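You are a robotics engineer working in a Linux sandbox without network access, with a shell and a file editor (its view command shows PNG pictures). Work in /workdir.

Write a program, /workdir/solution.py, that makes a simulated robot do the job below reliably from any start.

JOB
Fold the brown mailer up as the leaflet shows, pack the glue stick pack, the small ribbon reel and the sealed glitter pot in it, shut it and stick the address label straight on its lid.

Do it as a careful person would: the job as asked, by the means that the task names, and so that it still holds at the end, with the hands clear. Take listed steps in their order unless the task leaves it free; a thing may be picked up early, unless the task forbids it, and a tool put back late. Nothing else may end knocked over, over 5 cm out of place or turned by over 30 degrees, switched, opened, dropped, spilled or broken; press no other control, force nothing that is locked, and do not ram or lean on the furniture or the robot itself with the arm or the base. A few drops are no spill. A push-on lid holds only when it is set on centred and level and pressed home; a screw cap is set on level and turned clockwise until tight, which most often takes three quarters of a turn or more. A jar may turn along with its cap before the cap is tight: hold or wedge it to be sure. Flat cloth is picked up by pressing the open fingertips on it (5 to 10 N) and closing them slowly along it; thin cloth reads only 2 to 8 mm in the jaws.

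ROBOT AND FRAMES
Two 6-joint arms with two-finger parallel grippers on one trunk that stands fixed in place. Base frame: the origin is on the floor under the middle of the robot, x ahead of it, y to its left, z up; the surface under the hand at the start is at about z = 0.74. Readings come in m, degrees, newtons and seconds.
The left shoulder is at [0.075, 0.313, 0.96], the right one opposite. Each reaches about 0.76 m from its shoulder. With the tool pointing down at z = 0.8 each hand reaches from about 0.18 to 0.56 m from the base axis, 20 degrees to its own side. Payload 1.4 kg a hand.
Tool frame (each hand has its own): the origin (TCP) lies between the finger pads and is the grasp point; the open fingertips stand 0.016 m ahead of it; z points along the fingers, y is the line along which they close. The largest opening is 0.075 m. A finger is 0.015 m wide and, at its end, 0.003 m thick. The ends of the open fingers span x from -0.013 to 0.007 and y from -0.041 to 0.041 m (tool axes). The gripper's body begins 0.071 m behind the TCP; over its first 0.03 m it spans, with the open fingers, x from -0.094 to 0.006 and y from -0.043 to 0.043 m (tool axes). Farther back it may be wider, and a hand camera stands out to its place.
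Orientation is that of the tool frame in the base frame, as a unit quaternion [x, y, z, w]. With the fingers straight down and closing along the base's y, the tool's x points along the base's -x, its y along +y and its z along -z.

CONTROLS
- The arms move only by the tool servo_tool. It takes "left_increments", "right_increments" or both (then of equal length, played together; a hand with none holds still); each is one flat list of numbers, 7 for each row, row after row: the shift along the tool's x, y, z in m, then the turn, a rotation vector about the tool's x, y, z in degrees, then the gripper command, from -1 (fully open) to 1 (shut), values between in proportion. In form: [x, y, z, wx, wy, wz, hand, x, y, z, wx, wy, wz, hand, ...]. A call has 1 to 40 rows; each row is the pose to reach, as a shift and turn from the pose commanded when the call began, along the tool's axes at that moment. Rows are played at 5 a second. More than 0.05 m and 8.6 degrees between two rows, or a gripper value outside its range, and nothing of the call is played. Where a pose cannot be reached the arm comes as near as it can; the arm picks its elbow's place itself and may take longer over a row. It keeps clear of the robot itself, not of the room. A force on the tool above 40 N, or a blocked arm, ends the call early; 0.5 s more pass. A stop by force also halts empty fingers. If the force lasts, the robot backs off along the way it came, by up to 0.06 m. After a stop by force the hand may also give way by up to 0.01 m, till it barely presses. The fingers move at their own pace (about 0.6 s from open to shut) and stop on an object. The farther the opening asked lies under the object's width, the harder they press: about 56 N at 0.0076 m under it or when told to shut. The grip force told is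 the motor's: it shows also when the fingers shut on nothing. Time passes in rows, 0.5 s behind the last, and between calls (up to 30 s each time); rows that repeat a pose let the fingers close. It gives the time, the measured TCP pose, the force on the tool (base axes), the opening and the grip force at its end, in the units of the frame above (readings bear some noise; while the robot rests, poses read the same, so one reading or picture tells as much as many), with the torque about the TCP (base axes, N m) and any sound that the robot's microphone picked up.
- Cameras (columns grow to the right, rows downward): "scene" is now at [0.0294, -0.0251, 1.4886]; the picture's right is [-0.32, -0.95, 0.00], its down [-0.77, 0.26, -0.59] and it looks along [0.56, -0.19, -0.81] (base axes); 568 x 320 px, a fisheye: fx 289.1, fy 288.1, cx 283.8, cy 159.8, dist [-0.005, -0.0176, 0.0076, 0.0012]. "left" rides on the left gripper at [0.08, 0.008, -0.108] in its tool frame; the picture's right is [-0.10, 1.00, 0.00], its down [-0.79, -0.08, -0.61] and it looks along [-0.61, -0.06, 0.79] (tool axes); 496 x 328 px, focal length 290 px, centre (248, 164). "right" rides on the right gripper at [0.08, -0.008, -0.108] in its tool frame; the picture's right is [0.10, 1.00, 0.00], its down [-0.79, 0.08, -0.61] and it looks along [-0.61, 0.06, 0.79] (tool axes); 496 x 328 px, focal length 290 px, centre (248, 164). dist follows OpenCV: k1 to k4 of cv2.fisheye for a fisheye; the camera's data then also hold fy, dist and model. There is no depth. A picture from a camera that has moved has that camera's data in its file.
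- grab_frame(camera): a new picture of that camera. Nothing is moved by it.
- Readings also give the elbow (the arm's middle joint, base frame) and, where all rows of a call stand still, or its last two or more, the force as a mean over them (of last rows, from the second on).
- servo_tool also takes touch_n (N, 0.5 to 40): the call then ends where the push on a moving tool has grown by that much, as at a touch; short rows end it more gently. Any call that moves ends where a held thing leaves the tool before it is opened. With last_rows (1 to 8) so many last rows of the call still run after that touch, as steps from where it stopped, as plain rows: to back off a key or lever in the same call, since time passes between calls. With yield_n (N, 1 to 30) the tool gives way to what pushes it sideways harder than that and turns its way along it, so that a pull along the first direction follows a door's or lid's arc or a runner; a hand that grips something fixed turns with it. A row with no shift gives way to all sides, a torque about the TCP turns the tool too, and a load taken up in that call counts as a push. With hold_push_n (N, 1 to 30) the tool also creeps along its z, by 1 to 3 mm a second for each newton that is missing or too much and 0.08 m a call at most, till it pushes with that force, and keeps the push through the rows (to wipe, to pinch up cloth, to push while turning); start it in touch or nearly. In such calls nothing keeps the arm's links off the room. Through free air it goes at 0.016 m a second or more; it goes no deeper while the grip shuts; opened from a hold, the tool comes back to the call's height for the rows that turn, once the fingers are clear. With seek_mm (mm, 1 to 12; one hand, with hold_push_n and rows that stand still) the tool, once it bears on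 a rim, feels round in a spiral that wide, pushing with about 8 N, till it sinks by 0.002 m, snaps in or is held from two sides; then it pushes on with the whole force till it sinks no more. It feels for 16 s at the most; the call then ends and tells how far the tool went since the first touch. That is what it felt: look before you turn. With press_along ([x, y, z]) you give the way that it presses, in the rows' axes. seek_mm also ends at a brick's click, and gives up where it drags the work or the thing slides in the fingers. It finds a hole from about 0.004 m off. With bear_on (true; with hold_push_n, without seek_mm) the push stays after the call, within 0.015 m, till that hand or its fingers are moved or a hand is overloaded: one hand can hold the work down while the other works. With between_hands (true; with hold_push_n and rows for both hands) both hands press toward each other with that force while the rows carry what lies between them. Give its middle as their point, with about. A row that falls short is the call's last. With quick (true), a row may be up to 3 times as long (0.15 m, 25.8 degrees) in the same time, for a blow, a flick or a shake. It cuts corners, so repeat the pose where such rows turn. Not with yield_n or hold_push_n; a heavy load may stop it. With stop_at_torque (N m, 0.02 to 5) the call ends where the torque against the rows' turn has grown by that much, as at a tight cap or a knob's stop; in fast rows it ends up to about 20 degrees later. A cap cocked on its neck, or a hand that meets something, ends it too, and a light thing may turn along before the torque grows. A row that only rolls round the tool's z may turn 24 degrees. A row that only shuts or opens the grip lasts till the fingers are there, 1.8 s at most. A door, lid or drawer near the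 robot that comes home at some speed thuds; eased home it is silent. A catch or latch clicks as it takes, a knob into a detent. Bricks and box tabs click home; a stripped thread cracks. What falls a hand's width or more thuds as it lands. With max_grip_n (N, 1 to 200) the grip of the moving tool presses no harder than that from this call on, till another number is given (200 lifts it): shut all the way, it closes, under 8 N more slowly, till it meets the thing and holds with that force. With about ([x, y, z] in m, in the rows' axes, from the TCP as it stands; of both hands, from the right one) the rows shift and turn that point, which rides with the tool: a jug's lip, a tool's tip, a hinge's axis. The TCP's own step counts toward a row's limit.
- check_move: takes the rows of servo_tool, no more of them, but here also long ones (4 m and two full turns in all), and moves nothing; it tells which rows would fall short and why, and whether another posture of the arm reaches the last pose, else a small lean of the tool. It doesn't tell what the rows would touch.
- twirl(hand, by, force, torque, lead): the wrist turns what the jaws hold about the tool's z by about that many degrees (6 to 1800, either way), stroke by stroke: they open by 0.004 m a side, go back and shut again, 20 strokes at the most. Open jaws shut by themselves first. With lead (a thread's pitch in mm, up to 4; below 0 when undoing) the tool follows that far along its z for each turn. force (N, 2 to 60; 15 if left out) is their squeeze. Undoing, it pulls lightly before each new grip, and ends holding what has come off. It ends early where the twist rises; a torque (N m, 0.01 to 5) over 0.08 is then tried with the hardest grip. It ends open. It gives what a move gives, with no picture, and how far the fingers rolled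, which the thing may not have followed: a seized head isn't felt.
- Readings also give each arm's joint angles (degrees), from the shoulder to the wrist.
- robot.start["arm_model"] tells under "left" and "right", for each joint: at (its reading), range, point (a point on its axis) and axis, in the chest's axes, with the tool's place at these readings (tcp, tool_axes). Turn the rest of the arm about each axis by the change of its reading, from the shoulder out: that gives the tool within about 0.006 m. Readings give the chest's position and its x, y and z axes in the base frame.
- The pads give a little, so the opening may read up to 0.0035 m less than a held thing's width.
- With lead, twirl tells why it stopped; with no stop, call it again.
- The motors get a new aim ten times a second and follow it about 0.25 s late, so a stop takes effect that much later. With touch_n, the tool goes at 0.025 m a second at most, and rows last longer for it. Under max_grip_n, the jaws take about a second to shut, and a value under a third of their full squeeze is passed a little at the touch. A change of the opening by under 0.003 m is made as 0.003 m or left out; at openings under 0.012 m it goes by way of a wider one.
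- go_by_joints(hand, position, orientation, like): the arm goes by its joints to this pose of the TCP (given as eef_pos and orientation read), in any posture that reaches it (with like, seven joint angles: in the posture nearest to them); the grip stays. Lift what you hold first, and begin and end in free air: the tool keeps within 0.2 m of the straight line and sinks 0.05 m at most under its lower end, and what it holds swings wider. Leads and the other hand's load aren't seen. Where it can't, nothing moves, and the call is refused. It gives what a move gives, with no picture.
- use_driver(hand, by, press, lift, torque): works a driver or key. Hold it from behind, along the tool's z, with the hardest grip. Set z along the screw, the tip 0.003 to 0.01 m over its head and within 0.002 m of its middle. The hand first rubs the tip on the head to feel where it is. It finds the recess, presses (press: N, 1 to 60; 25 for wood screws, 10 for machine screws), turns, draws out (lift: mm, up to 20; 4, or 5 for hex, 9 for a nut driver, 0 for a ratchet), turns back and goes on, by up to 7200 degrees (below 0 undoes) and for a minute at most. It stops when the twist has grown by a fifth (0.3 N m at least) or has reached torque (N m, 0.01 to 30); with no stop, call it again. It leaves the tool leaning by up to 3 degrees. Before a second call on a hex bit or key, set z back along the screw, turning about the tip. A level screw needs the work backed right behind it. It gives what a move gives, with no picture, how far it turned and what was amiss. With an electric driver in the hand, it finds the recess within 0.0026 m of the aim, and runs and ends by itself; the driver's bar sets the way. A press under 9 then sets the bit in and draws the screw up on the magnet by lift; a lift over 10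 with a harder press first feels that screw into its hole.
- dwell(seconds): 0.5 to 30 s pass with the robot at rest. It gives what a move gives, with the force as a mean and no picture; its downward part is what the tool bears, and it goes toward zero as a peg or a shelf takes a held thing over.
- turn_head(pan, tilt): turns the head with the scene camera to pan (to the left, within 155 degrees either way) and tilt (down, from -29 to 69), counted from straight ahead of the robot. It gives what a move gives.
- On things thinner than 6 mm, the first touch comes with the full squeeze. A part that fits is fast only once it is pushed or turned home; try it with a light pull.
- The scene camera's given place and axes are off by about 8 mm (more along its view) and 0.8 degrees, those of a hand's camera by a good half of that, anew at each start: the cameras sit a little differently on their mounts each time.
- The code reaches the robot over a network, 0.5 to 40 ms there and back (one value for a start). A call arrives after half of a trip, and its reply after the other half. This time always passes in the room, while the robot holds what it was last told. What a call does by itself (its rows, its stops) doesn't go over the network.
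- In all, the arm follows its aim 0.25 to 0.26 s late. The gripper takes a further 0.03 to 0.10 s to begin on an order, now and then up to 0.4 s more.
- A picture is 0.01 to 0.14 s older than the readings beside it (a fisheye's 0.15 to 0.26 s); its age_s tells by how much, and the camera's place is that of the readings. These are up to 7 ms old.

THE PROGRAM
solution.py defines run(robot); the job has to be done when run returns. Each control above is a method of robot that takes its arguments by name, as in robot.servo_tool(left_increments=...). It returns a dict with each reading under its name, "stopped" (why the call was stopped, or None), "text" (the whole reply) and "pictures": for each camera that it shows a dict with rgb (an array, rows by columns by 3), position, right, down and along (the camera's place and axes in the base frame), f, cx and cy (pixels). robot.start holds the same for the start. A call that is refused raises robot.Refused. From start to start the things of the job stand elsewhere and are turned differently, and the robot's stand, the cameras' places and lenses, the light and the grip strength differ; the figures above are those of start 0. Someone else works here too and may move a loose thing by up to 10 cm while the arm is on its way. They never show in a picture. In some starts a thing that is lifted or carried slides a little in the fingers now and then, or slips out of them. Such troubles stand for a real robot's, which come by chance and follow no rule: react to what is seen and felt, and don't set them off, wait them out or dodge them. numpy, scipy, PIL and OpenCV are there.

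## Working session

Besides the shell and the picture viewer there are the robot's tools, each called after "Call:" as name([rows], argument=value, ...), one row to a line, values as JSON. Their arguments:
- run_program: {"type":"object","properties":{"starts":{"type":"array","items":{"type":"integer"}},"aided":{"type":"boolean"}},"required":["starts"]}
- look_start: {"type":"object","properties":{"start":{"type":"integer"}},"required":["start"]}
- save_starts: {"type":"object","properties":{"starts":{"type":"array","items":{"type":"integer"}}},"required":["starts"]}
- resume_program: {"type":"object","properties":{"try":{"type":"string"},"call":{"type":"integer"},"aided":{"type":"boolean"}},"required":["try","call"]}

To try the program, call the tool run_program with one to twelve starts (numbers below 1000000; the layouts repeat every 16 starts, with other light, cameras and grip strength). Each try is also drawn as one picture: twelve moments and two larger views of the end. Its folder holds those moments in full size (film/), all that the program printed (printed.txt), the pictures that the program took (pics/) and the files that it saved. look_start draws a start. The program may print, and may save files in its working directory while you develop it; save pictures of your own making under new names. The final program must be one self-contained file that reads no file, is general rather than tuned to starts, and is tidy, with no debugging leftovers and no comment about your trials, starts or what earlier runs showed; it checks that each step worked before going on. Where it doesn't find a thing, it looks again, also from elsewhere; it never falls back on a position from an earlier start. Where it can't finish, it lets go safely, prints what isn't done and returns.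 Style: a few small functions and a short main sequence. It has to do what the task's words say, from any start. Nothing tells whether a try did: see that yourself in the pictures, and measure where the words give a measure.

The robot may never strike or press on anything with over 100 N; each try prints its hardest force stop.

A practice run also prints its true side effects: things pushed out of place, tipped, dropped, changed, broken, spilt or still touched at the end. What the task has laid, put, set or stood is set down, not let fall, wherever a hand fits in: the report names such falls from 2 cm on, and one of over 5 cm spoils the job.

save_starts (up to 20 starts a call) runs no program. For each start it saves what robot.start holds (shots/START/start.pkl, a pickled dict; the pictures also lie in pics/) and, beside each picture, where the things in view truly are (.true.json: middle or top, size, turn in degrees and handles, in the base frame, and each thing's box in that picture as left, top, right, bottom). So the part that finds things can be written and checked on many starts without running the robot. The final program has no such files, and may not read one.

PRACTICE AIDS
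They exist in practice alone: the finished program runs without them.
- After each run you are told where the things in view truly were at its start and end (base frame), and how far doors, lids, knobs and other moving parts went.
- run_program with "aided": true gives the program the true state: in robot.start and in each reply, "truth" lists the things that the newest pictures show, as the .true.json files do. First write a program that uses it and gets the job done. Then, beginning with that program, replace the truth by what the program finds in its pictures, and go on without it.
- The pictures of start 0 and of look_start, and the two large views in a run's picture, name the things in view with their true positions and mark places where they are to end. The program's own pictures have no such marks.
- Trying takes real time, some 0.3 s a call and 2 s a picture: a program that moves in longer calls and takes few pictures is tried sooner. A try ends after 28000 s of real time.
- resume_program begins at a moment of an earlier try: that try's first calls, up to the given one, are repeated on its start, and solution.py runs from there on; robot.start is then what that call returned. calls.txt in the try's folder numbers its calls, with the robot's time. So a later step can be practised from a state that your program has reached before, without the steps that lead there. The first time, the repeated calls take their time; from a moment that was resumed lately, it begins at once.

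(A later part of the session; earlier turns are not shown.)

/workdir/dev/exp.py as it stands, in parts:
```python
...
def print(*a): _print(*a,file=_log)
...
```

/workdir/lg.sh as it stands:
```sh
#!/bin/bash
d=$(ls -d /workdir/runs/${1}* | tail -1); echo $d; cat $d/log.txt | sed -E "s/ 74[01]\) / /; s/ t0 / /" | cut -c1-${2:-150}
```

```bash
cd /workdir && ./lg.sh 093_start3 150 | grep -v "arrive: [lr](" | sed -n 14,48p; ./lg.sh 093_start5 150 | grep -v "^ \{2,4\}[~Fa-z]" | sed -n 22,70p
```

```text
edge 0.276
== s0: call 27, t=0 s, real 91 s
-- 0 starting the walls
30 turn_flat_blank: r(-204 139 2) e(-10 -37 2) F(-2 -7 6) w0 | (508 -119 742) -19 
33   look scene FAIL n236 0.07  (492 -56 298)  | (508 -119 742) -19 
35   look scene ok n241 0.92  (505 -119 340)  | (508 -119 742) -19 
38 turn_flat_blank: r(-192 166 -6) e(2 -10 -6) F(-0 -1 0) w0 | (515 -110 742) -25 
   !! a pose is out of reach {'right': [6, -9]}
   TROUBLE a pose is out of reach
43   look scene ok n238 0.94  (511 -109 335)  | (515 -110 742) -25 
43   look left ok n189 0.95 dtip(-0 0 1) (511 -110 335)  | (515 -110 742) -25 
43   look right ok n217 0.96 dtip(-0 2 -1) (511 -110 335)  | (515 -110 742) -25 
43 SURVEY back -0>-0/-0 front -0>0/0 cpu1.0
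45 turn_flat_blank: r(-215 92 2) e(-2 -26 2) F(-1 -6 5) w0 | (522 -95 742) -33 
48   look scene FAIL n236 0.04  (510 -57 300)  | (522 -95 742) -33 
50   look scene ok n239 0.95  (519 -95 326)  | (522 -95 742) -33 
52 turn_flat_blank: r(-214 33 1) e(5 -35 1) F(0 -8 5) w0 | (535 -80 742) -44 
55   look scene ok n238 0.95  (530 -78 316)  | (535 -80 742) -44 
57 turn_flat_blank: l(4 220 -2) e(-2 5 -4) F(-5 -1 2) w0 | (521 -112 742) -59 
60   look scene ok n238 0.95  (516 -111 301)  | (521 -112 742) -59 
62 turn_flat_blank: l(-151 24 -3) e(-1 -1 -3) F(2 2 0) w0 | (515 -124 742) -53 
65   look scene ok n238 0.94  (510 -123 307)  | (515 -125 742) -53 
67 turn_flat_blank: r(-204 -26 1) e(1 1 1) F(-0 -2 1) w0 | (522 -119 742) -57 
70   look scene ok n239 0.95  (516 -117 302)  | (522 -119 742) -57 
72 turn_flat_blank: r(107 146 3) e(11 -6 1) F(1 -5 4) w0 | (523 -115 742) -55 
75   look scene ok n238 0.94  (517 -111 306)  | (523 -113 742) -54 
   >> stopped in row 23 (right hand): the force on the tool passed its limit at 40 N (the readings are from after the stop); the commanded pose is now
   !! a move ended early: stopped in row 23 (right hand): the force on the tool passed its limit at 40 N (the readings are from after the stop); the c
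: [raised(way, height), raised(way, 0.012)] for hand, way in ways.items()})
    ~~~~~~~~~~^^^^^^^^^^^^^^^^^^^^^^^^^^^^^^^^^^^^^^^^^^^^^^^^^^^^^^^^^^^^^^^^^^^^^^^^^^^^^^^^^
  File "solution.py", line 698, in arrive
    self.move(paths)
    ~~~~~~~~~^^^^^^^
  File "solution.py", line 1789, in _dbg_move
    try: _move(rig, paths, *a, **k)
23   look right ok n103 0.93 dtip(1 1 0) (425 -60 133)  | (433 -63 133 
24 arrive: r(-16 85 100) e(1 1 -0) F(-1 -2 -0) w75 | (433 -63 133 
25   look right ok n74 0.94 dtip(-0 0 -0) (425 -60 133)  | (433 -63 133 
26 arrive: r(-61 269 251) e(1 -2 1) F(0 -1 1) w0 | (433 -63 133 
27   look scene ok n239 0.93  (425 -61 133)  | (433 -63 133 
edge 0.188
== s0: call 27, t=0 s, real 87 s
-- 0 starting the walls
28 arrive: l(38 -114 15) e(-3 2 3) F(-0 -0 1) w0 | (433 -63 133 
29 turn_flat_blank: l(78 -49 0) e(-6 -11 0) F(-1 -3 3) w0 | (393 -92 742) 143 
30 arrive: l(83 -43 87) e(-1 -5 -3) F(0 -0 -1) w0 | (390 -93 742) 144 
31 arrive: l(272 -44 253) e(-2 0 3) F(-0 0 0) w0 | (390 -93 742) 144 
32   look scene ok n238 0.93  (381 -91 145)  | (390 -93 742) 144 
33 arrive: r(-187 58 10) e(-0 -0 -2) F(-1 -0 0) w0 | (390 -93 742) 144 
34 turn_flat_blank: r(-127 -102 3) e(-5 3 3) F(-2 -0 1) w0 | (368 -29 742) 179 
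   !! a pose is out of reach {'right': [6, -8]}
34 arrive: r(-127 -102 3) e(-5 3 -87) F(-2 -0 1) w0 | (368 -29 742) 179 
   TROUBLE a pose is out of reach
35 arrive: r(-129 -100 5) e(-3 2 2) F(-4 -4 6) w0 | (368 -29 742) 179 
36 arrive: l(226 -121 248) e(3 2 -2) F(0 -0 -1) w0 r(-44 251 248) e(-1 -1 -2) F(-0 -0 1) w0 | (368 -29 742) 179 
39   look scene FAIL n236 0.05  (381 -91 145) front=-51~3 back=-51~3 | (368 -29 742) 179 
39   look left FAIL n96 0.02 dtip(0 0 0) (381 -91 145) front=-51~3 back=-51~3 | (368 -29 742) 179 
39   look right FAIL n130 0.06 dtip(0 0 0) (381 -91 145) front=-51~3 back=-51~3 | (368 -29 742) 179 
40   look scene FAIL n236 0.05  (381 -91 145) front=-51~3 back=-51~3 | (368 -29 742) 179 
41 arrive: l(485 -405 210) e(-0 -1 0) F(0 -1 -1) w0 r(-119 444 211) e(-1 1 1) F(1 -1 -1) w0 | (368 -29 742) 179 
42   look scene FAIL n233 0.22  (372 -4 180) front=-51~3 back=-51~3 | (368 -29 742) 179 
45   look scene FAIL n234 0.22  (372 0 180) front=-51~3 back=-51~3 | (368 -29 742) 179 
48   look scene FAIL n234 0.15  (368 -4 180) front=-51~3 back=-51~3 | (368 -29 742) 179 
n test
                     ~~^^^^^^^
                             ~~~~~~~~~^^^^^^^^^^^
    _survey(rig, creases); T = rig.robot.T
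<run_path>.Trouble: the mailer is not to be seen
```

```bash
cd /workdir && ls runs/093_start3 | head -40 | tr '\n' ' '; ls runs/093_start3/film; cat dev/mont.py; cat dev/dry.py; cat dev/kit.py
```

```text
calls.txt film film.png log.txt mark_s0.pkl pics printed.txt solution.py survey0043.pkl view0004.pkl view0006.pkl view0008.pkl view0010.pkl view0012.pkl view0014.pkl view0017.pkl view0019.pkl view0021.pkl view0023.pkl view0025.pkl view0027.pkl view0033.pkl view0035.pkl view0041.pkl view0042.pkl view0043.pkl view0048.pkl view0050.pkl view0055.pkl view0060.pkl view0065.pkl view0070.pkl view0075.pkl 00_0s.png
01_17s.png
02_36s.png
03_48s.png
04_69s.png
05_86s.png
06_97s.png
07_116s.png
08_139s.png
09_165s.png
10_185s.png
11_207s.png
import sys,cv2,numpy as np,glob
# usage: mont.py run cols scale [patterns...]
run=sorted(glob.glob(f'/workdir/runs/{sys.argv[1]}*'))[-1]; cols=int(sys.argv[2]); sc=float(sys.argv[3])
fs=[]
for p in sys.argv[4:] or ['']: fs+=sorted(f for f in glob.glob(f'{run}/pics/*{p}*.png') if p or '/000_' not in f)
ims=[]
for f in fs:
    im=cv2.imread(f)
    if 'scene' in f: im=im[:,110:458] 
    else: im=im[::-1,::-1]
    im=np.clip(255*(im/255.)**0.7,0,255).astype(np.uint8)
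    im=cv2.resize(im,None,fx=sc,fy=sc,interpolation=cv2.INTER_CUBIC)
    cv2.putText(im,f.split('/')[-1][:-4],(3,14),0,0.5,(0,255,255),1); ims.append(im)
H=max(i.shape[0] for i in ims)
rows=[np.hstack([np.pad(i,((0,H-i.shape[0]),(0,2),(0,0))) for i in ims[k:k+cols]]) for k in range(0,len(ims),cols)]
W=max(r.shape[1] for r in rows)
cv2.imwrite('/workdir/v/a.png',np.vstack([np.pad(r,((0,2),(0,W-r.shape[1]),(0,0))) for r in rows])); print(len(ims),[f.split('/')[-1][:-4] for f in fs])
"""Kinematic dry run of the job: reach, and clearance of free-air paths."""
exec(open('/workdir/dev/kit.py').read())
import traceback
class Fake:
    class Refused(Exception): pass
    def __init__(s):
        s.P={'left':(np.array([.3,.55,.957]),DOWN.copy()),'right':(np.array([.27,-.07,1.]),DOWN.copy())}; s.w={h:OPEN for h in SIDE}; s.start=s.reply(); s.trace=[]; s.t=0; s.calls=0
    def reply(s):
        r={'stopped':None,'text':'click'}
        for h,(p,R) in s.P.items(): r[h+'_eef_pos']=p; r[h+'_orientation']=Rotation.from_matrix(R).as_quat(); r[h+'_grip_width']=max(s.w[h],0.002)
        return r
    def servo_tool(s,**k):
        for h in SIDE:
            if h+'_increments' in k:
                rows=np.reshape(k[h+'_increments'],(-1,7)); p,R=s.P[h]; s.P[h]=p+R@rows[-1,:3],R@spin(rows[-1,3:6]); s.w[h]=(1-rows[-1,6])/2*OPEN
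        s.t+=len(rows)/5+.5; s.calls+=1
        return s.reply()
    def dwell(s,seconds): s.t+=seconds; return s.reply()
    def turn_head(s,**k): return s.reply()
def dry(x,y,first=(0.38,0.03,178),steps=None,verbose=True):
    rig=Rig(Fake()); rig.known.state[POSE]=first; true={h:Way(*rig.read(h),OPEN) for h in SIDE}; rec=[]
    rig.room=type('R',(),dict(edge=0.2,place_for=lambda s,o,yaw,w:np.array([*first[:2],first[2]]) if yaw==180 else np.array([x,y,-90.])))()
    rig.look=lambda c:True; rig.pose=lambda h:(true[h].tip+FLEX*true[h].force,true[h].R)
    def move(paths,**o):
        who=[f.name for f in traceback.extract_stack()[:-1] if f.name not in ('arrive','move','insist','come_down','press','let_go','bend','trace','bear')][-1]
        ang=dict(zip(CREASES,rig.known.state[ANGLES]))
        for ways in zip(*paths.values()):
            before=dict(true); true.update(zip(paths,ways)); rec.append((cur[0],who,list(paths),before,dict(true),ang,rig.known.pose))
        try: Rig.move(rig,paths,**o)
        except Trouble as t: print('  !!',cur[0],who,t,{h:[round(rig.command(h,w)[1]) for w in ws] for h,ws in paths.items()})
    rig.move=move; globals()['survey']=lambda rig,c:park(rig,*SIDE); globals()['locate']=lambda rig:rig.mailer()
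    cur=['init']; park(rig,*SIDE,wide=True); park(rig,*SIDE)
    def fake_pick(rig,thing): true['left']=Way(np.array([.45,.3,.83]),leaning(180,22)); rig.aim['left']=rig.command('left',true['left'])[0]; rig.width=lambda h:0.03; return 22
    globals()['pick']=fake_pick; globals()['peel_label']=lambda rig:35
    rig.spot=lambda cam,th,near,*a:Sight(np.array(near),-90,1)
    for st in JOB:
        cur[0]=st.name; st.action(rig,*st.arguments); park(rig,*SIDE)
    return rig,rec
if __name__=='__main__':
    x,y=map(float,sys.argv[1:3]); rig,rec=dry(x,y); print('time',rig.robot.t,'calls',rig.robot.calls)
    last={h:None for h in SIDE}; env={'left':[], 'right':[]}
    for step,who,hands,a,b,ang,pose in rec:
        rig.known.state[POSE]=pose
        for h in hands:
            ts=np.linspace(0,1,9); ws=[Way(a[h].tip+(b[h].tip-a[h].tip)*t,a[h].R@spin(spin_between(a[h].R,b[h].R)*t),b[h].opening) for t in ts]
            if abs(wrap(pose[2]+90))<1 and 'pack' not in step:
                for w in ws[::4]:
                    S=solids(h,w)[0]; q=(S[:,:3]-rig.mailer().origin)@rig.mailer().axes
                    for side,top,sg in ('right',0.078,1),('left',0.04,-1):
                        r=np.sqrt(np.maximum(0,S[:,3]**2-np.maximum(0,q[:,2]-top)**2)); ok=q[:,2]-S[:,3]<top
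                        if ok.any(): k=np.argmax(np.where(ok,sg*q[:,0]+r,-1)); env[side].append((round(1000*(sg*q[k,0]+r[k])),round(1000*q[k,1]),who))
            if max(a[h].tip[2],b[h].tip[2])>0.985 and np.linalg.norm(a[h].tip-b[h].tip)>0.01:
                gs=[gaps(rig,{h:w,OTHER[h]:b[OTHER[h]] if OTHER[h] not in hands else Way(a[OTHER[h]].tip+(b[OTHER[h]].tip-a[OTHER[h]].tip)*t,b[OTHER[h]].R)},ang) for w,t in zip(ws,ts)]
                gs=[{k:v for k,v in g.items() if not k.startswith(OTHER[h][0]+':')} for g in gs]
                if score(gs)<15: print(step,'|',who,h,worst(gs,3))
    for side in env:
        best={}
        for u,v,who in env[side]: best[who]=max(best.get(who,(0,0)),(u,v))
        print(side,sorted(best.items(),key=lambda t:-t[1][0])[:5])
exec(open('/workdir/dev/lib.py').read())
DIST=[cv2.distanceTransform(np.uint8(np.pad(PANEL_MAP,200,constant_values=-1)!=k),cv2.DIST_L2,5)/1000 for k in range(len(NAMES))]
def panel_distance(k,P):
    c=np.int32(np.clip(np.round(P[:,:2]*1000+500),0,999))
    return np.hypot(DIST[k][c[:,1],c[:,0]],np.abs(P[:,2]-0.0015))-0.0015
def tiny(n): return n.replace('right ', 'R').replace('left ', 'L').replace(' ear', 'E')
import functools,itertools
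@functools.lru_cache(None)
def finger_points(opening):
    """surface points of both fingers, tip frame (mm)"""
    P=[]
    for d in np.arange(0,72,3.):
        t=np.interp(d,(0,20,40,65,72),(3,8,16,27,30)); x0=max(-10-d,-80)
        for x in np.linspace(x0,5,max(3,int((5-x0)/4))):
            tt=t*np.interp(x,(x0,x0+1+0.4*d),(0.5,1))
            for y in np.linspace(0,tt,max(2,int(tt/4))): P+=[(x,s*(y+500*opening),-d) for s in (-1,1)]
    return np.array(P)/1000
def solids(hand,way):
    B=arm_balls(hand,way.tip,way.R,way.opening)[18:]
    F=way.tip+finger_points(way.opening)@way.R.T
    return np.vstack([np.c_[F,np.zeros(len(F))],B]),len(F)
def angles_of(d): return [d.get(n,d.get(n.split(' ',1)[-1] if ' ' in n else n,0)) for n in CREASES]
def gaps(rig,ways,ang,skip=(),near_tip=0.0):
    g={}; R,t,_=fold(rig.known.pose,angles_of(ang)); S={}
    for h,w in ways.items():
        S[h],nf=solids(h,w); s=S[h]; k=h[0]+':'
        g[k+'joint']=rig.command(h,w)[1]
        g[k+'stand']=1000*np.min(np.hypot(np.maximum(s[:,0]-0.15,0),np.maximum(s[:,2]-0.85,0))-s[:,3])-15
        far=np.linalg.norm(s[:,:3]-w.tip,axis=1)>0.03+w.opening/2
        g[k+'table']=1000*np.min(s[far,2]-s[far,3]-TABLE)
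        for n,Q,tt in zip(NAMES,R,t):
            if (h[0],n) in skip: continue
            d=panel_distance(NAMES.index(n),(s[:,:3]-tt)@Q)-s[:,3]
            if n=='base' or abs(Q[2,2])>0.999 and abs(tt[2]-TABLE)<0.004: continue
            g[k+tiny(n)]=1000*d.min()
    if len(S)==2:
        a,b=[np.vstack([x[:-29:9],x[-29:]]) for x in S.values()]; D=np.linalg.norm(a[:,None,:3]-b[None,:,:3],axis=2)-a[:,None,3]-b[None,:,3]; g['hands']=1000*D.min()
        C={h:forward(h,rig.command(h,w)[0]) for h,w in ways.items()}
        g['j5']=1000*np.linalg.norm(C['left'][3][4]-C['right'][3][4])-155
        Bc={h:arm_balls(h,*C[h][:2],0.) for h in ways}
        g['wrists']=1000*min(np.min(np.linalg.norm(Bc[a][-12:,None,:3]-Bc[b][None,18:,:3],axis=2)-Bc[b][None,18:,3]) for a,b in (('left','right'),('right','left')))-75
    return g
def worst(gs,k=5):
    m={}
    for g in gs:
        for n,v in g.items(): m[n]=min(m.get(n,1e9),v)
    return ' '.join(f'{n}={v:.0f}' for v,n in sorted((v,n) for n,v in m.items())[:k])
def score(gs): return min(min(g.values()) for g in gs)
def draw(rig,ways,ang,views=((-90,0),(0,0),(-90,89)),sc=900,size=(330,330)):
    out=[]; R,t,_=fold(rig.known.pose,angles_of(ang)); c=rig.mailer().at(0,0,0.09)
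    for az,el in views:
        f=-np.array([cosd(el)*sind(az),cosd(el)*cosd(az),sind(el)]); r=unit(np.cross(f,Z)); d=np.cross(f,r); im=np.full((*size[::-1],3),255,np.uint8)
        px=lambda P:(np.c_[(P-c)@r,(P-c)@d]*sc+np.array(size)/2).astype(np.int32)
        for n,Q,tt in zip(NAMES,R,t): cv2.polylines(im,[px(PANELS[n].outline@Q.T+tt)],True,(20,90,160),1,cv2.LINE_AA)
        for (h,w),col in zip(ways.items(),((200,0,0),(0,150,0))):
            S=solids(h,w)[0]
            for q,s in zip(px(S[:,:3]),S[:,3]): cv2.circle(im,tuple(int(v) for v in q),int(s*sc),col,1,cv2.LINE_AA)
        out.append(im)
    return out
def posed(x=0.39,y=-0.03,yaw=-90,**ang):
    rig=fake_rig(); rig.known.state[POSE]=x,y,yaw; rig.known.state[ANGLES]=angles_of({k.replace('_',' '):v for k,v in ang.items()}); return rig
def envelope(rig,hand,way):
    """clearance from things beside the blank: low on the left, feeder on the right"""
    s=solids(hand,way)[0]; m=rig.mailer(); q=(s[:,:3]-m.origin)@m.axes
    return 1000*min(np.min(np.hypot(np.maximum(0.25-q[:,0],0),np.maximum(q[:,2]-0.078,0))-s[:,3]),np.min(np.hypot(np.maximum(q[:,0]+0.22,0),np.maximum(q[:,2]-0.04,0))-s[:,3]))
def intrusion(rig,hand,way,ang,name,side=-1,beyond=0.012):
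    """signed clearance (mm) of the finger, but for its tip, from the given side of a panel"""
    R,t,_=fold(rig.known.pose,angles_of(ang)); k=NAMES.index(name); s=solids(hand,way)[0]
    s=s[(np.linalg.norm(s[:,:3]-way.tip,axis=1)>beyond+way.opening/2)&(s[:,3]==0)]; P=(s[:,:3]-t[k])@R[k]
    over=(panel_at(P)==k)&(side*(P[:,2]-0.0015)>-0.02)
    return 1000*np.min(side*(P[over,2]-0.0015)-0.0015,initial=0.05)
def optimise(f,x0,sig,n=300,seed=0):
    rng=np.random.default_rng(seed); x=np.array(x0,float); best=f(x)
    for i in range(n):
        y=x+np.array(sig)*rng.normal(size=len(x))*(rng.random(len(x))<0.5)*(1-0.8*i/n); v=f(y)
        if v>best: x,best=y,v
    return x,best
def soft(gs):
    m={}
    for g in gs:
        for n,v in g.items(): m[n]=min(m.get(n,1e9),v)
    v=np.array(list(m.values())); return -4*np.log(np.exp(-np.clip(v,-100,60)/4).sum())
```

```bash
cd /workdir && python3 -c "
import cv2,numpy as np
ims=[cv2.imread(f'runs/093_start3/pics/'+f) for f in sorted(__import__('os').listdir('runs/093_start3/pics')) if f.endswith('scene.png')]
print(len(ims),[i.shape for i in ims[:1]])
sel=[ims[1],ims[3],ims[-4],ims[-1]]
sel=[cv2.resize(np.clip(255*(i[:,80:500]/255.)**0.7,0,255).astype(np.uint8),None,fx=1.4,fy=1.4) for i in sel]
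cv2.imwrite('v/a.png',np.vstack([np.hstack(sel[:2]),np.hstack(sel[2:])]))"
```

```text
13 [(320, 568, 3)]
```

View /workdir/v/a.png

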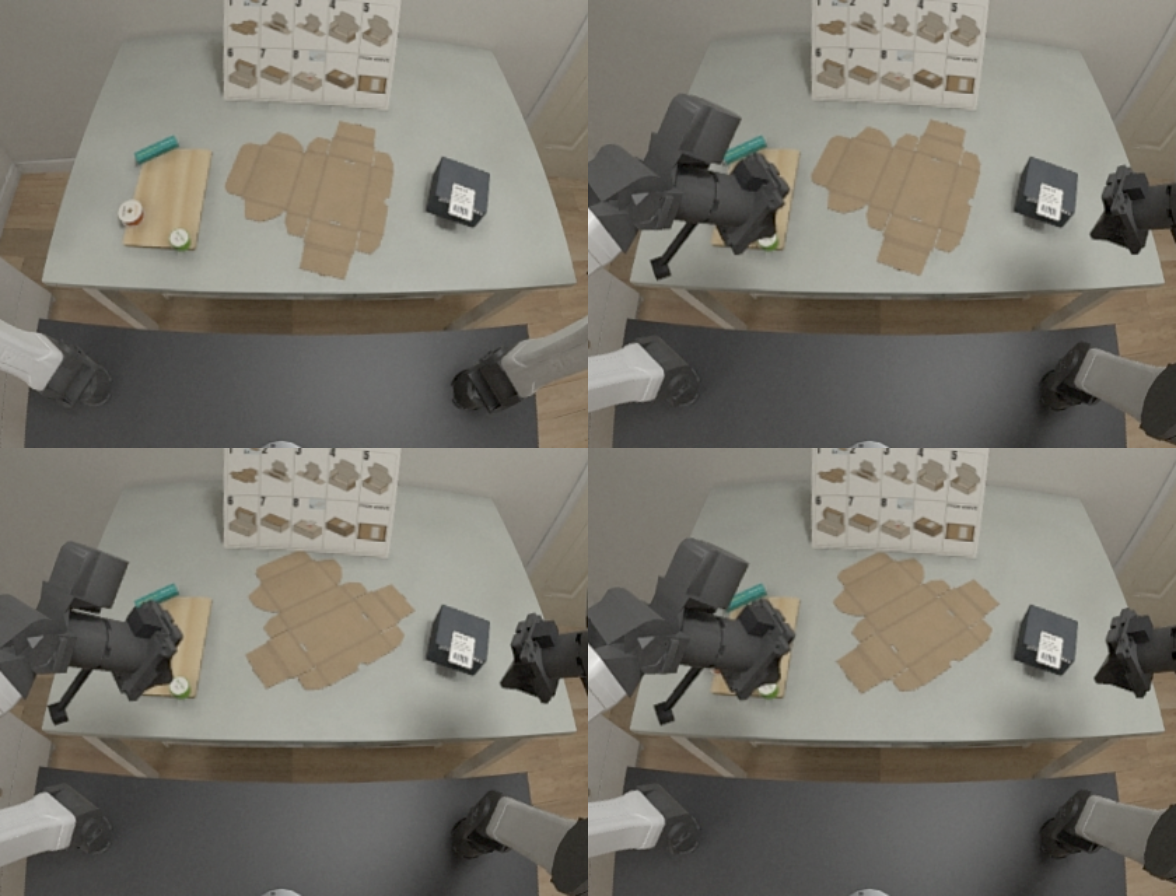

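```bash
cd /workdir; ls dev | tr '\n' ' '; grep -l -i "drag" dev/*.py | head
```

```text
armov.py base0.py box.py cal1.py cal2.py cal24.pkl cal3.py cal4.py cam.py core.py debug.py dry.py e1.py e10.py e11.py e12.py e13.py e14.py e15.py e16.py e17.py e18.py e19.py e2.py e20.py e3.py e4.py e5.py e6.py e7.py e8.py e9.py edges.py exp.py fit_arms.py fit_arms2.py fit_arms3.py fit_trunk.py fric.py full.py hand.py k1.py k10.py k11.py k12.py k13.py k14.py k15.py k16.py k17.py k18.py k19.py k2.py k20.py k21.py k22.py k23.py k24.py k25.py k26.py k27.py k3.py k4.py k5.py k6.py k7.py k8.py k9.py kit.py lab.py lay.py layouts.pkl lib.py mont.py ov.py p1.py plan.py plot.py prim.py prim2.py r1.py r10.py r11.py r12.py r13.py r14.py r15.py r16.py r17.py r18.py r19.py r2.py r20.py r21.py r22.py r23.py r24.py r25.py r26.py r27.py r28.py r29.py r3.py r4.py r5.py r6.py r7.py r8.py r9.py rect.py side.py t1.py t2.py t3.py t4.py t5.py t6.py trunkpts.pkl vis0.py dev/e19.py
dev/e6.py
dev/prim2.py
dev/r2.py
```

```bash
cd /workdir && for s in 0 1 2 4 6 7 8 9 10 11; do echo "## $s"; sed -n '/^-- 0/,/start_back_wall\|lift_edge/p' runs/093_start$s/log.txt | grep -E "turn_flat|look scene|TROUBLE" | sed -E "s/ 74[0-9]\) / /; s/ t0 / /; s/turn_flat_blank:/push/; s/w0 //" | awk '{ if ($2=="look") {if ($4=="FAIL") print "   FAIL"} else print}' | cut -c1-90; done
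```

```text
## 0
29 push r(-34 -113 -0) e(-3 -0 -0) F(-1 1 -1) | (386 -20 -103 
   FAIL
36 push l(90 209 3) e(-4 -2 1) F(1 5 3) | (364 -52 -136 
41 push r(84 -19 -1) e(2 1 -1) F(1 1 3) | (391 33 -162 
46 push r(-9 238 -0) e(-11 4 -0) F(-3 -1 2) | (375 37 -174 
## 1
29 push r(82 -15 1) e(-2 3 1) F(-1 1 0) | (471 -109 -149 
34 push r(60 174 3) e(-22 21 3) F(-2 3 4) | (434 -61 -155 
39 push l(-70 161 -1) e(2 -0 -3) F(3 -6 2) | (428 -78 -167 
   TROUBLE a pose is out of reach
   FAIL
   FAIL
49 push r(-4 232 1) e(-8 4 1) F(-1 -1 2) | (411 -62 180 
## 2
29 push r(-81 42 3) e(-9 12 3) F(2 5 3) | (416 -63 177 
## 4
30 push l(-87 207 -1) e(4 -1 -1) F(1 1 2) | (327 -18 54 
35 push r(-42 -108 1) e(-19 5 1) F(-5 1 7) | (356 41 74 
40 push l(15 103 -0) e(1 -1 -0) F(-0 -0 -0) | (346 -52 90 
46 push r(-59 -122 1) e(-13 15 1) F(-2 3 2) | (402 33 134 
51 push r(-178 -36 18) e(-14 -7 18) F(-1 5 4) | (406 64 151 
   TROUBLE a pose is out of reach
   FAIL
   FAIL
61 push l(136 -41 -1) e(-4 -7 -1) F(0 -3 2) | (386 33 165 
66 push l(114 -85 -1) e(-0 -2 -1) F(-0 -1 4) | (381 20 169 
## 6
29 push r(106 45 -0) e(-2 -1 -0) F(-1 -0 2) | (372 60 -169 
34 push l(-133 -60 -0) e(-2 2 -0) F(1 0 -0) | (381 33 -179 
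## 7
30 push r(78 -122 2) e(-12 -1 1) F(-3 5 3) | (442 -32 122 
   FAIL
37 push r(27 -118 1) e(-2 3 0) F(-1 7 3) | (400 8 140 
   TROUBLE a pose is out of reach
   FAIL
   FAIL
47 push r(-157 -63 2) e(-7 7 1) F(-0 2 1) | (398 52 164 
52 push l(106 -61 2) e(-5 -3 2) F(-1 -1 1) | (389 28 170 
## 8
29 push r(63 -59 3) e(-3 6 3) F(0 3 3) | (397 -7 -127 
35 push l(51 194 2) e(6 1 0) F(-1 2 1) | (343 -34 -161 
40 push r(80 120 0) e(-1 4 0) F(1 1 1) | (360 41 -169 
## 9
29 push r(116 -62 2) e(-2 1 2) F(1 0 1) | (416 70 -147 
34 push l(40 197 2) e(-2 -0 1) F(-2 4 2) | (385 19 177 
## 10
29 push r(52 -59 -1) e(1 -1 -1) F(1 0 1) | (369 33 -169 
34 push l(-180 29 -0) e(2 1 -1) F(3 -3 1) | (381 17 -178 
## 11
29 push r(134 60 2) e(-0 -0 1) F(-5 -1 2) | (371 -7 70 
   TROUBLE a pose is out of reach
   FAIL
   FAIL
39 push r(-128 -59 -1) e(-3 3 -1) F(-1 4 1) | (426 5 93 
44 push l(150 116 -1) e(3 -1 -1) F(0 -1 1) | (352 -15 125 
49 push r(-89 -104 3) e(-2 -1 3) F(1 6 2) | (372 39 144 
   FAIL
56 push r(-149 -30 -1) e(-3 -2 -1) F(-2 -3 2) | (372 72 164 
    turn_flat_blank(rig, rig.room.place_for(outline, 180, np.array([0.38, 0.03])))
  File "solution.py", line 983, in turn_flat_blank
```

```bash
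cd /workdir && for s in 2 9; do echo "## $s"; sed -n '/^-- 0/,/^== s1/p' runs/093_start$s/log.txt | grep -vE "turn_flat|look (left|right)" | sed -E "s/ 74[0-9]\) / /; s/ t0 / /" | tail -n +8 | cut -c1-150; done; grep -h "lift_edge" runs/093_start{0,1,4,6,7,8,10}/log.txt | sed -E "s/ 74[0-9]\) / /; s/ t0 / /" | cut -c1-120
```

```text
## 2
35 lift_edge: l(31 -102 1) e(1 -1 4) F(1 0 3) w30 | (413 -59 178 
36 lift_edge: l(29 18 122) e(-1 30 -14) F(3 -5 -2) w30 | (414 -59 178 t4 back=4
37 wait 6 | (414 -59 178 t4 
38 arrive: l(30 -73 131) e(-0 -2 -1) F(1 -0 -1) w30 | (414 -59 178 t4 
39 arrive: r(31 81 96) e(-1 -1 1) F(0 0 -2) w0 | (414 -59 178 
40 arrive: l(28 -90 13) e(-5 2 6) F(3 -2 3) w0 r(33 9 33) e(0 2 -1) F(-0 -0 -1) w0 | (414 -59 178 
41 press: r(32 11 3) e(-0 3 -1) F(0 1 21) w0 | (414 -59 178 
42 bend: l(36 -76 32) e(3 10 9) F(-1 0 0) w0 | (414 -59 178 
43 bear: l(35 -85 22) e(2 10 12) F(2 1 1) w0 | (414 -59 178 
44 wait 1 | (414 -59 178 
45 arrive: l(37 -155 36) e(4 -1 -4) F(-2 1 -2) w0 | (414 -59 178 
46 arrive: r(33 7 95) e(0 -1 1) F(-1 1 -1) w0 | (414 -59 178 back=6
47 arrive: l(153 -226 250) e(1 1 0) F(-1 -1 1) w0 r(140 233 247) e(-3 0 -3) F(1 -1 0) w0 | (414 -59 178 
50   look scene ok n240 0.92  (418 -55 179) back=5~1 | (414 -59 178 
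50 SURVEY back 30>5/6 front 23>-0/0 cpu0.9
   TROUBLE the back did not stay bent
51 arrive: l(153 -226 249) e(0 0 -1) F(1 -1 -0) w0 r(142 234 254) e(0 0 4) F(-0 -1 -0) w0 | (414 -59 178 
54   look scene ok n240 0.93  (418 -55 179) back=5~1 | (414 -59 178 
54 SURVEY back 5>5/6 front -0>-0/0 cpu0.9
55 arrive: r(34 81 16) e(1 -1 -0) F(-1 0 1) w0 l(30 -100 15) e(-0 1 2) F(3 -2 1) w30 | (414 -59 178 
56 press: r(32 85 3) e(-0 3 -1) F(1 1 21) w0 | (414 -59 178 t6 
57 lift_edge: l(29 -101 0) e(-1 1 4) F(1 -1 4) w30 | (414 -59 178 back=0
58 lift_edge: l(29 -9 130) e(-1 3 -6) F(4 -8 3) w30/1N | (413 -84 786) 178 t59 back=58 front=5 Router=2
59 wait 6 | (413 -87 788) 178 t63 back=62 front=4
60 arrive: l(28 -74 131) e(-2 -3 -1) F(1 -0 -2) w30 | (414 -66 768) 178 t30 back=30 front=1
61 arrive: r(33 80 95) e(1 -2 1) F(2 -0 -1) w0 | (414 -66 768) 178 t30 Router=1
62 arrive: l(34 -89 7) e(2 3 -0) F(2 -1 1) w0 r(32 10 33) e(-1 3 -1) F(0 -1 -0) w0 | (414 -66 768) 178 t30 Louter=1
63 press: r(32 11 3) e(-1 3 -1) F(-1 2 22) w0 | (414 -59 178 front=21
64 bend: l(34 -86 18) e(1 -0 -5) F(0 -1 -5) w0 | (414 -58 178 front=35
65 bear: l(34 -82 22) e(1 -0 -5) F(-0 -1 -6) w0 | (414 -58 178 front=41
66 wait 1 | (414 -58 178 
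67 arrive: l(32 -156 38) e(-1 -2 -1) F(-2 -0 -1) w0 | (414 -58 178 front=19
68 arrive: r(34 6 98) e(2 -2 4) F(-2 -1 -1) w0 | (414 -58 178 
69 arrive: l(153 -224 251) e(-1 3 1) F(-1 -1 0) w0 r(143 234 245) e(0 1 -5) F(1 0 -0) w0 | (414 -58 178 
72   look scene ok n240 0.91  (418 -55 178) front=18~2 back=29~1 | (414 -58 178 
72 SURVEY back 30>29/29 front 23>18/19 cpu1.4
== s1: call 72, t=0 s, real 310 s
## 9
36 arrive: l(27 -245 252) e(4 -1 2) F(0 0 0) w0 | (385 19 177 
37   look scene ok n238 0.91  (394 19 177)  | (385 19 177 
38 arrive: r(37 82 13) e(4 -0 -3) F(0 0 1) w0 l(28 -103 12) e(-2 -1 -1) F(-1 -0 1) w30 | (385 19 177 
39 press: r(33 87 0) e(0 5 -4) F(2 2 20) w0 | (385 19 177 
40 lift_edge: l(30 -102 -0) e(0 -0 3) F(3 -1 2) w30 | (385 19 177 
41 lift_edge: l(26 17 126) e(-4 29 -8) F(2 -2 0) w30 | (385 19 177 
42 wait 6 | (385 19 177 
43 arrive: l(28 -71 131) e(-2 1 -1) F(1 0 -1) w30 | (385 19 177 
44 arrive: r(31 81 97) e(-2 -1 3) F(-2 -0 -0) w0 | (385 19 177 
45 arrive: l(34 -91 12) e(2 1 4) F(1 1 1) w0 r(34 8 32) e(2 0 -2) F(-1 -1 1) w0 | (385 19 177 
46 press: r(34 12 0) e(1 5 -4) F(-1 1 22) w0 | (385 19 177 
47 bend: l(32 -78 34) e(-1 8 12) F(-2 -1 0) w0 | (385 19 177 
48 bear: l(29 -88 22) e(-3 7 12) F(1 0 1) w0 | (385 19 177 
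49 bear: l(30 -86 23) e(-3 8 11) F(-3 -1 -2) w0 | (385 19 177 
50 wait 1 | (385 19 177 
51 arrive: l(32 -156 34) e(-1 -3 -5) F(1 1 -1) w0 | (385 19 177 
52 arrive: r(33 8 92) e(1 1 -3) F(1 0 -1) w0 | (385 19 177 
53 arrive: l(138 -222 253) e(1 0 3) F(-0 -0 1) w0 r(108 235 252) e(-3 -1 2) F(-2 -0 0) w0 | (385 19 177 
56   look scene ok n238 0.92  (394 19 177)  | (385 19 177 
56 SURVEY back 30>-0/0 front 23>-0/0 cpu0.9
   TROUBLE the back did not stay bent
57 arrive: l(137 -222 250) e(-0 0 -0) F(-0 -1 1) w0 r(113 237 250) e(3 -0 0) F(-2 -1 1) w0 | (385 19 177 
60   look scene ok n238 0.92  (394 19 177)  | (385 19 177 
60 SURVEY back -0>-0/0 front -0>-0/0 cpu0.9
61 arrive: r(35 83 16) e(2 0 -0) F(-1 -0 1) w0 l(29 -101 12) e(-1 1 -1) F(0 -0 1) w30 | (385 19 177 
62 press: r(34 87 0) e(1 4 -4) F(-0 2 22) w0 | (385 19 177 
63 lift_edge: l(29 -102 -0) e(-1 -0 3) F(-1 0 3) w30 | (385 19 177 
64 lift_edge: l(31 -15 132) e(1 -3 -3) F(0 -7 6) w31/3N | (383 -3 784) 177 t55 back=55 front=6 Router=2
65 wait 6 | (383 -3 784) 177 t56 
66 arrive: l(28 -76 131) e(-2 -4 -1) F(2 -0 -0) w30 | (384 14 764) 177 t26 back=26 front=1
67 arrive: r(31 83 96) e(-2 1 2) F(-2 -1 -1) w0 | (385 14 765) 177 t26 
68 arrive: l(37 -87 10) e(4 5 3) F(0 -1 1) w0 r(34 8 34) e(1 1 -0) F(-1 -1 0) w0 | (385 14 765) 177 t26 Louter=1
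69 press: r(33 9 0) e(0 2 -4) F(1 1 20) w0 | (385 19 177 front=20 Router=1
70 bend: l(35 -89 16) e(3 -3 -7) F(-1 -2 -5) w0 | (385 19 177 front=33
71 bear: l(35 -81 25) e(3 -2 -5) F(-3 -3 -5) w0 | (385 19 177 front=46
72 bear: l(35 -82 24) e(2 0 -2) F(3 -0 -2) w0 | (385 19 177 
73 bear: l(35 -85 23) e(2 -1 -1) F(1 -1 -3) w0 | (385 19 177 front=42
74 wait 1 | (385 19 177 
75 arrive: l(32 -155 35) e(-0 -1 -4) F(2 2 0) w0 | (385 19 177 front=21
76 arrive: r(34 7 93) e(1 -0 -1) F(2 2 -1) w0 | (385 19 177 
77 arrive: l(137 -226 253) e(-0 -4 3) F(1 1 -1) w0 r(110 233 252) e(-1 -3 2) F(-1 1 2) w0 | (385 19 177 
80   look scene ok n240 0.91  (394 19 176) front=18~2 back=26~1 | (385 19 177 
80 SURVEY back 30>25/25 front 23>19/21 cpu1.4
== s1: call 80, t=0 s, real 358 s
52 lift_edge: l(29 -102 0) e(-1 -1 4) F(1 -0 2) w30 | (374 37 -174 
53 lift_edge: l(26 -13 134) e(-4 -1 -2) F(1 -6 4) w30/2N | (377 13 785) -174 t57 back=56 front=6 Router=3
55 lift_edge: l(29 -102 -0) e(-1 -1 3) F(-1 0 3) w30 | (410 -61 179 
56 lift_edge: l(28 -15 131) e(-2 -4 -4) F(5 -10 5) w30/3N | (410 -84 784) 179 t55 back=55 front=6 RbackE=1
72 lift_edge: l(30 -102 1) e(-0 -1 5) F(3 -1 2) w30 | (381 20 169 
73 lift_edge: l(28 -11 134) e(-2 0 -2) F(4 -8 4) w30/2N | (377 -3 784) 169 t56 back=56 front=6 Router=3
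40 lift_edge: l(32 -103 -0) e(2 -1 3) F(1 -1 3) w30 | (380 33 -179 
41 lift_edge: l(31 -15 132) e(1 -3 -3) F(3 -7 5) w30/2N | (381 10 784) -179 t56 back=56 front=6 Router=3
58 lift_edge: l(29 -100 1) e(-1 2 4) F(0 -0 5) w30 | (389 28 170 
59 lift_edge: l(31 -11 134) e(1 1 -1) F(3 -7 4) w30/2N | (385 5 785) 170 t57 back=57 front=7 Router=3
46 lift_edge: l(28 -102 0) e(-2 -0 4) F(1 -0 4) w30 | (361 43 -169 
47 lift_edge: l(29 -14 133) e(-1 -2 -3) F(2 -8 6) w30/2N | (365 20 784) -169 t56 back=55 front=7 Router=3
40 lift_edge: l(31 -101 -0) e(1 0 3) F(1 -1 2) w30 | (381 17 -178 
41 lift_edge: l(30 -13 134) e(-0 -1 -1) F(2 -6 4) w30/2N | (382 -7 785) -178 t57 back=57 front=7 Router=2
```

```bash
cd /workdir && F='s/ 74[0-9]\) / /; s/ t0 / /'; for s in 4 8 1; do echo "## $s"; sed -n '/^-- 6/,$p' runs/093_start$s/log.txt | grep -vE "^ {2,4}[~Fa-z]|look" | sed -E "$F" | head -12| cut -c1-260; done; for s in 0 7; do echo "## $s"; sed -n '/^-- 6/,/^== s7/p' runs/093_start$s/log.txt | grep -v look | sed -E "$F" | cut -c1-150; done
```

```text
## 4
-- 6 starting the right wall
165 arrive: r(129 -19 18) e(0 1 -0) F(-1 1 2) w0 l(-44 -49 36) e(1 3 3) F(-0 -1 1) w35 | (386 -5 -90 
   >> right hand out of reach, approached as far as the arm can: row 11 (row 11: the arm would meet the robot's body; short by 0.012 m and 2.0 degrees)
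   !! a move ended early: out of reach {'right': [26, 24]}
166 press: r(130 -22 6) e(2 -2 -1) F(2 -1 17) w0 | (387 -4 -90 
   TROUBLE a move ended early: out of reach
167 arrive: l(-96 -51 94) e(-0 -1 -3) F(1 -1 -2) w35 | (387 -4 -90 
   >> right hand out of reach, approached as far as the arm can: row 2 (row 2: the arm would meet the robot's body; short by 0.027 m and 0.0 degrees)
   !! a move ended early: out of reach {'right': [26, 19]}
168 arrive: r(130 -23 6) e(-29 39 -63) F(2 -2 17) w0 | (387 -4 -90 
, sys._getframe(1).f_locals.get('trouble')); _retreat(rig)
                                                                 ~~~~~~~~^^^^^
## 8
-- 6 starting the right wall
141 arrive: r(127 -18 21) e(-2 3 2) F(-0 0 2) w0 l(-44 -51 36) e(1 0 3) F(-0 -1 -0) w35 | (379 -42 -90 
   >> right hand out of reach, approached as far as the arm can: row 11 (row 11: the arm would meet the robot's body; short by 0.009 m and 2.0 degrees)
   !! a move ended early: out of reach {'right': [28, 25]}
142 press: r(132 -25 4) e(3 -4 -2) F(1 -1 15) w0 | (379 -42 -90 
   TROUBLE a move ended early: out of reach
143 arrive: l(-95 -53 93) e(1 -2 -4) F(0 -0 -1) w35 | (379 -42 -90 
   >> right hand out of reach, approached as far as the arm can: row 2 (row 2: the arm would meet the robot's body; short by 0.026 m and 0.0 degrees)
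   !! a move ended early: out of reach {'right': [27, 20]}
144 arrive: r(131 -25 4) e(-29 39 -64) F(0 -2 17) w0 | (379 -42 -90 
, sys._getframe(1).f_locals.get('trouble')); _retreat(rig)
                                                                 ~~~~~~~~^^^^^
## 1
-- 6 starting the right wall
153 arrive: r(129 -20 17) e(1 0 -2) F(-0 1 1) w0 l(-45 -51 33) e(0 1 0) F(-1 -1 -0) w35 | (408 -135 -91 
154 press: r(131 -23 3) e(2 -2 -4) F(-0 -3 18) w0 | (408 -135 -91 
155 grip l(-45 -53 32) F(0 -1 2) w2.5/59N | (408 -135 -91 front=91
   !! a pose is out of reach {'left': [51, 57, 64, 57, 39, -3]}
155 start_side: l(-45 -53 32) e(-52 -1 -79) F(0 -1 2) w2/59N | (408 -135 -91 
   TROUBLE a pose is out of reach
156 arrive: l(-111 -51 79) e(-1 2 -0) F(1 2 -2) w20 | (408 -135 -91 LfrontE=63
157 arrive: r(160 -59 69) e(1 2 2) F(1 1 0) w0 | (408 -135 -91 
158 arrive: l(-265 -143 248) e(-2 0 -2) F(-0 0 -1) w0 r(194 -135 248) e(-2 -2 -2) F(1 -0 -1) w0 | (408 -135 -91 
161 SURVEY Router -0>-0/-0 cpu0.8
162 arrive: r(130 -21 20) e(2 -0 1) F(0 -0 0) w0 l(-40 -53 39) e(5 -1 6) F(-1 -1 1) w35 | (408 -135 -91 front=86
## 0
-- 6 starting the right wall
143 arrive: r(126 -20 18) e(-2 0 -0) F(-0 -0 0) w0 l(-42 -50 36) e(3 1 3) F(0 1 1) w35 | (384 -37 -91 
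144 press: r(134 -23 3) e(5 -2 -4) F(1 -4 19) w0 | (384 -37 -91 
145 grip l(-44 -53 35) F(0 -0 1) w2.7/56N | (384 -37 -91 front=91
146 start_side: l(5 -53 111) e(-1 -1 -1) F(-5 -5 -3) w3/56N | (384 -57 798) -92 t39 Router=39
147 wait 10 | (384 -57 798) -92 t39 
148 start_side: l(-20 -52 85) e(0 -0 0) F(2 2 -1) w3/56N | (385 -44 777) -92 t23 Router=23
149 arrive: r(129 -19 100) e(1 2 3) F(-0 0 -1) w0 | (385 -44 777) -92 t23 
150 start_side: l(-46 -48 36) e(-1 4 3) F(1 -0 2) w3/56N | (390 -36 -91 front=90 Router=20
151 grip l(-46 -48 35) F(0 -0 1) w34.7/0N | (390 -36 -91 front=87
152 arrive: l(-46 -47 105) e(-1 5 2) F(-0 -0 -2) w35 | (390 -36 -91 
153 arrive: l(-229 -124 251) e(-1 -2 1) F(-1 -0 -0) w0 r(232 -114 250) e(-0 0 0) F(-0 -0 -0) w0 | (390 -36 -91 
156 SURVEY Router 23>20/20 cpu0.8
== s7: call 156, t=0 s, real 827 s
## 7
-- 6 starting the right wall
146 arrive: r(129 -21 17) e(1 -1 -2) F(0 -1 1) w0 l(-44 -49 37) e(1 3 4) F(0 1 -1) w35 | (389 -42 -90 
147 press: r(131 -24 4) e(3 -3 -3) F(2 -3 21) w0 | (389 -42 -90 
148 grip l(-45 -51 36) F(-0 -1 2) w2.6/51N | (389 -42 -90 front=90
149 start_side: l(6 -52 114) e(-0 -1 2) F(-6 -3 -2) w3/50N | (389 -63 798) -90 t40 RfrontE=85 Router=40
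150 wait 10 | (389 -63 798) -90 t40 
151 start_side: l(-21 -50 88) e(-0 1 3) F(1 2 1) w3/52N | (389 -50 777) -90 t24 RfrontE=82 Router=24
152 arrive: r(128 -21 97) e(-1 -1 1) F(1 -0 -1) w0 | (389 -50 777) -90 t24 
153 start_side: l(-43 -49 36) e(2 2 3) F(-0 -3 4) w3/51N | (391 -45 -90 front=89 Router=20
154 grip l(-43 -49 37) F(0 -0 -0) w34.6/0N | (391 -45 -90 front=87
155 arrive: l(-48 -51 106) e(-3 0 3) F(0 -0 -2) w35 | (391 -45 -90 
156 arrive: l(-228 -119 247) e(1 -1 -3) F(1 0 -2) w0 r(232 -114 249) e(1 0 -1) F(-1 -0 -1) w0 | (391 -45 -90 
159 SURVEY Router 23>20/20 cpu0.9
== s7: call 159, t=0 s, real 853 s
```

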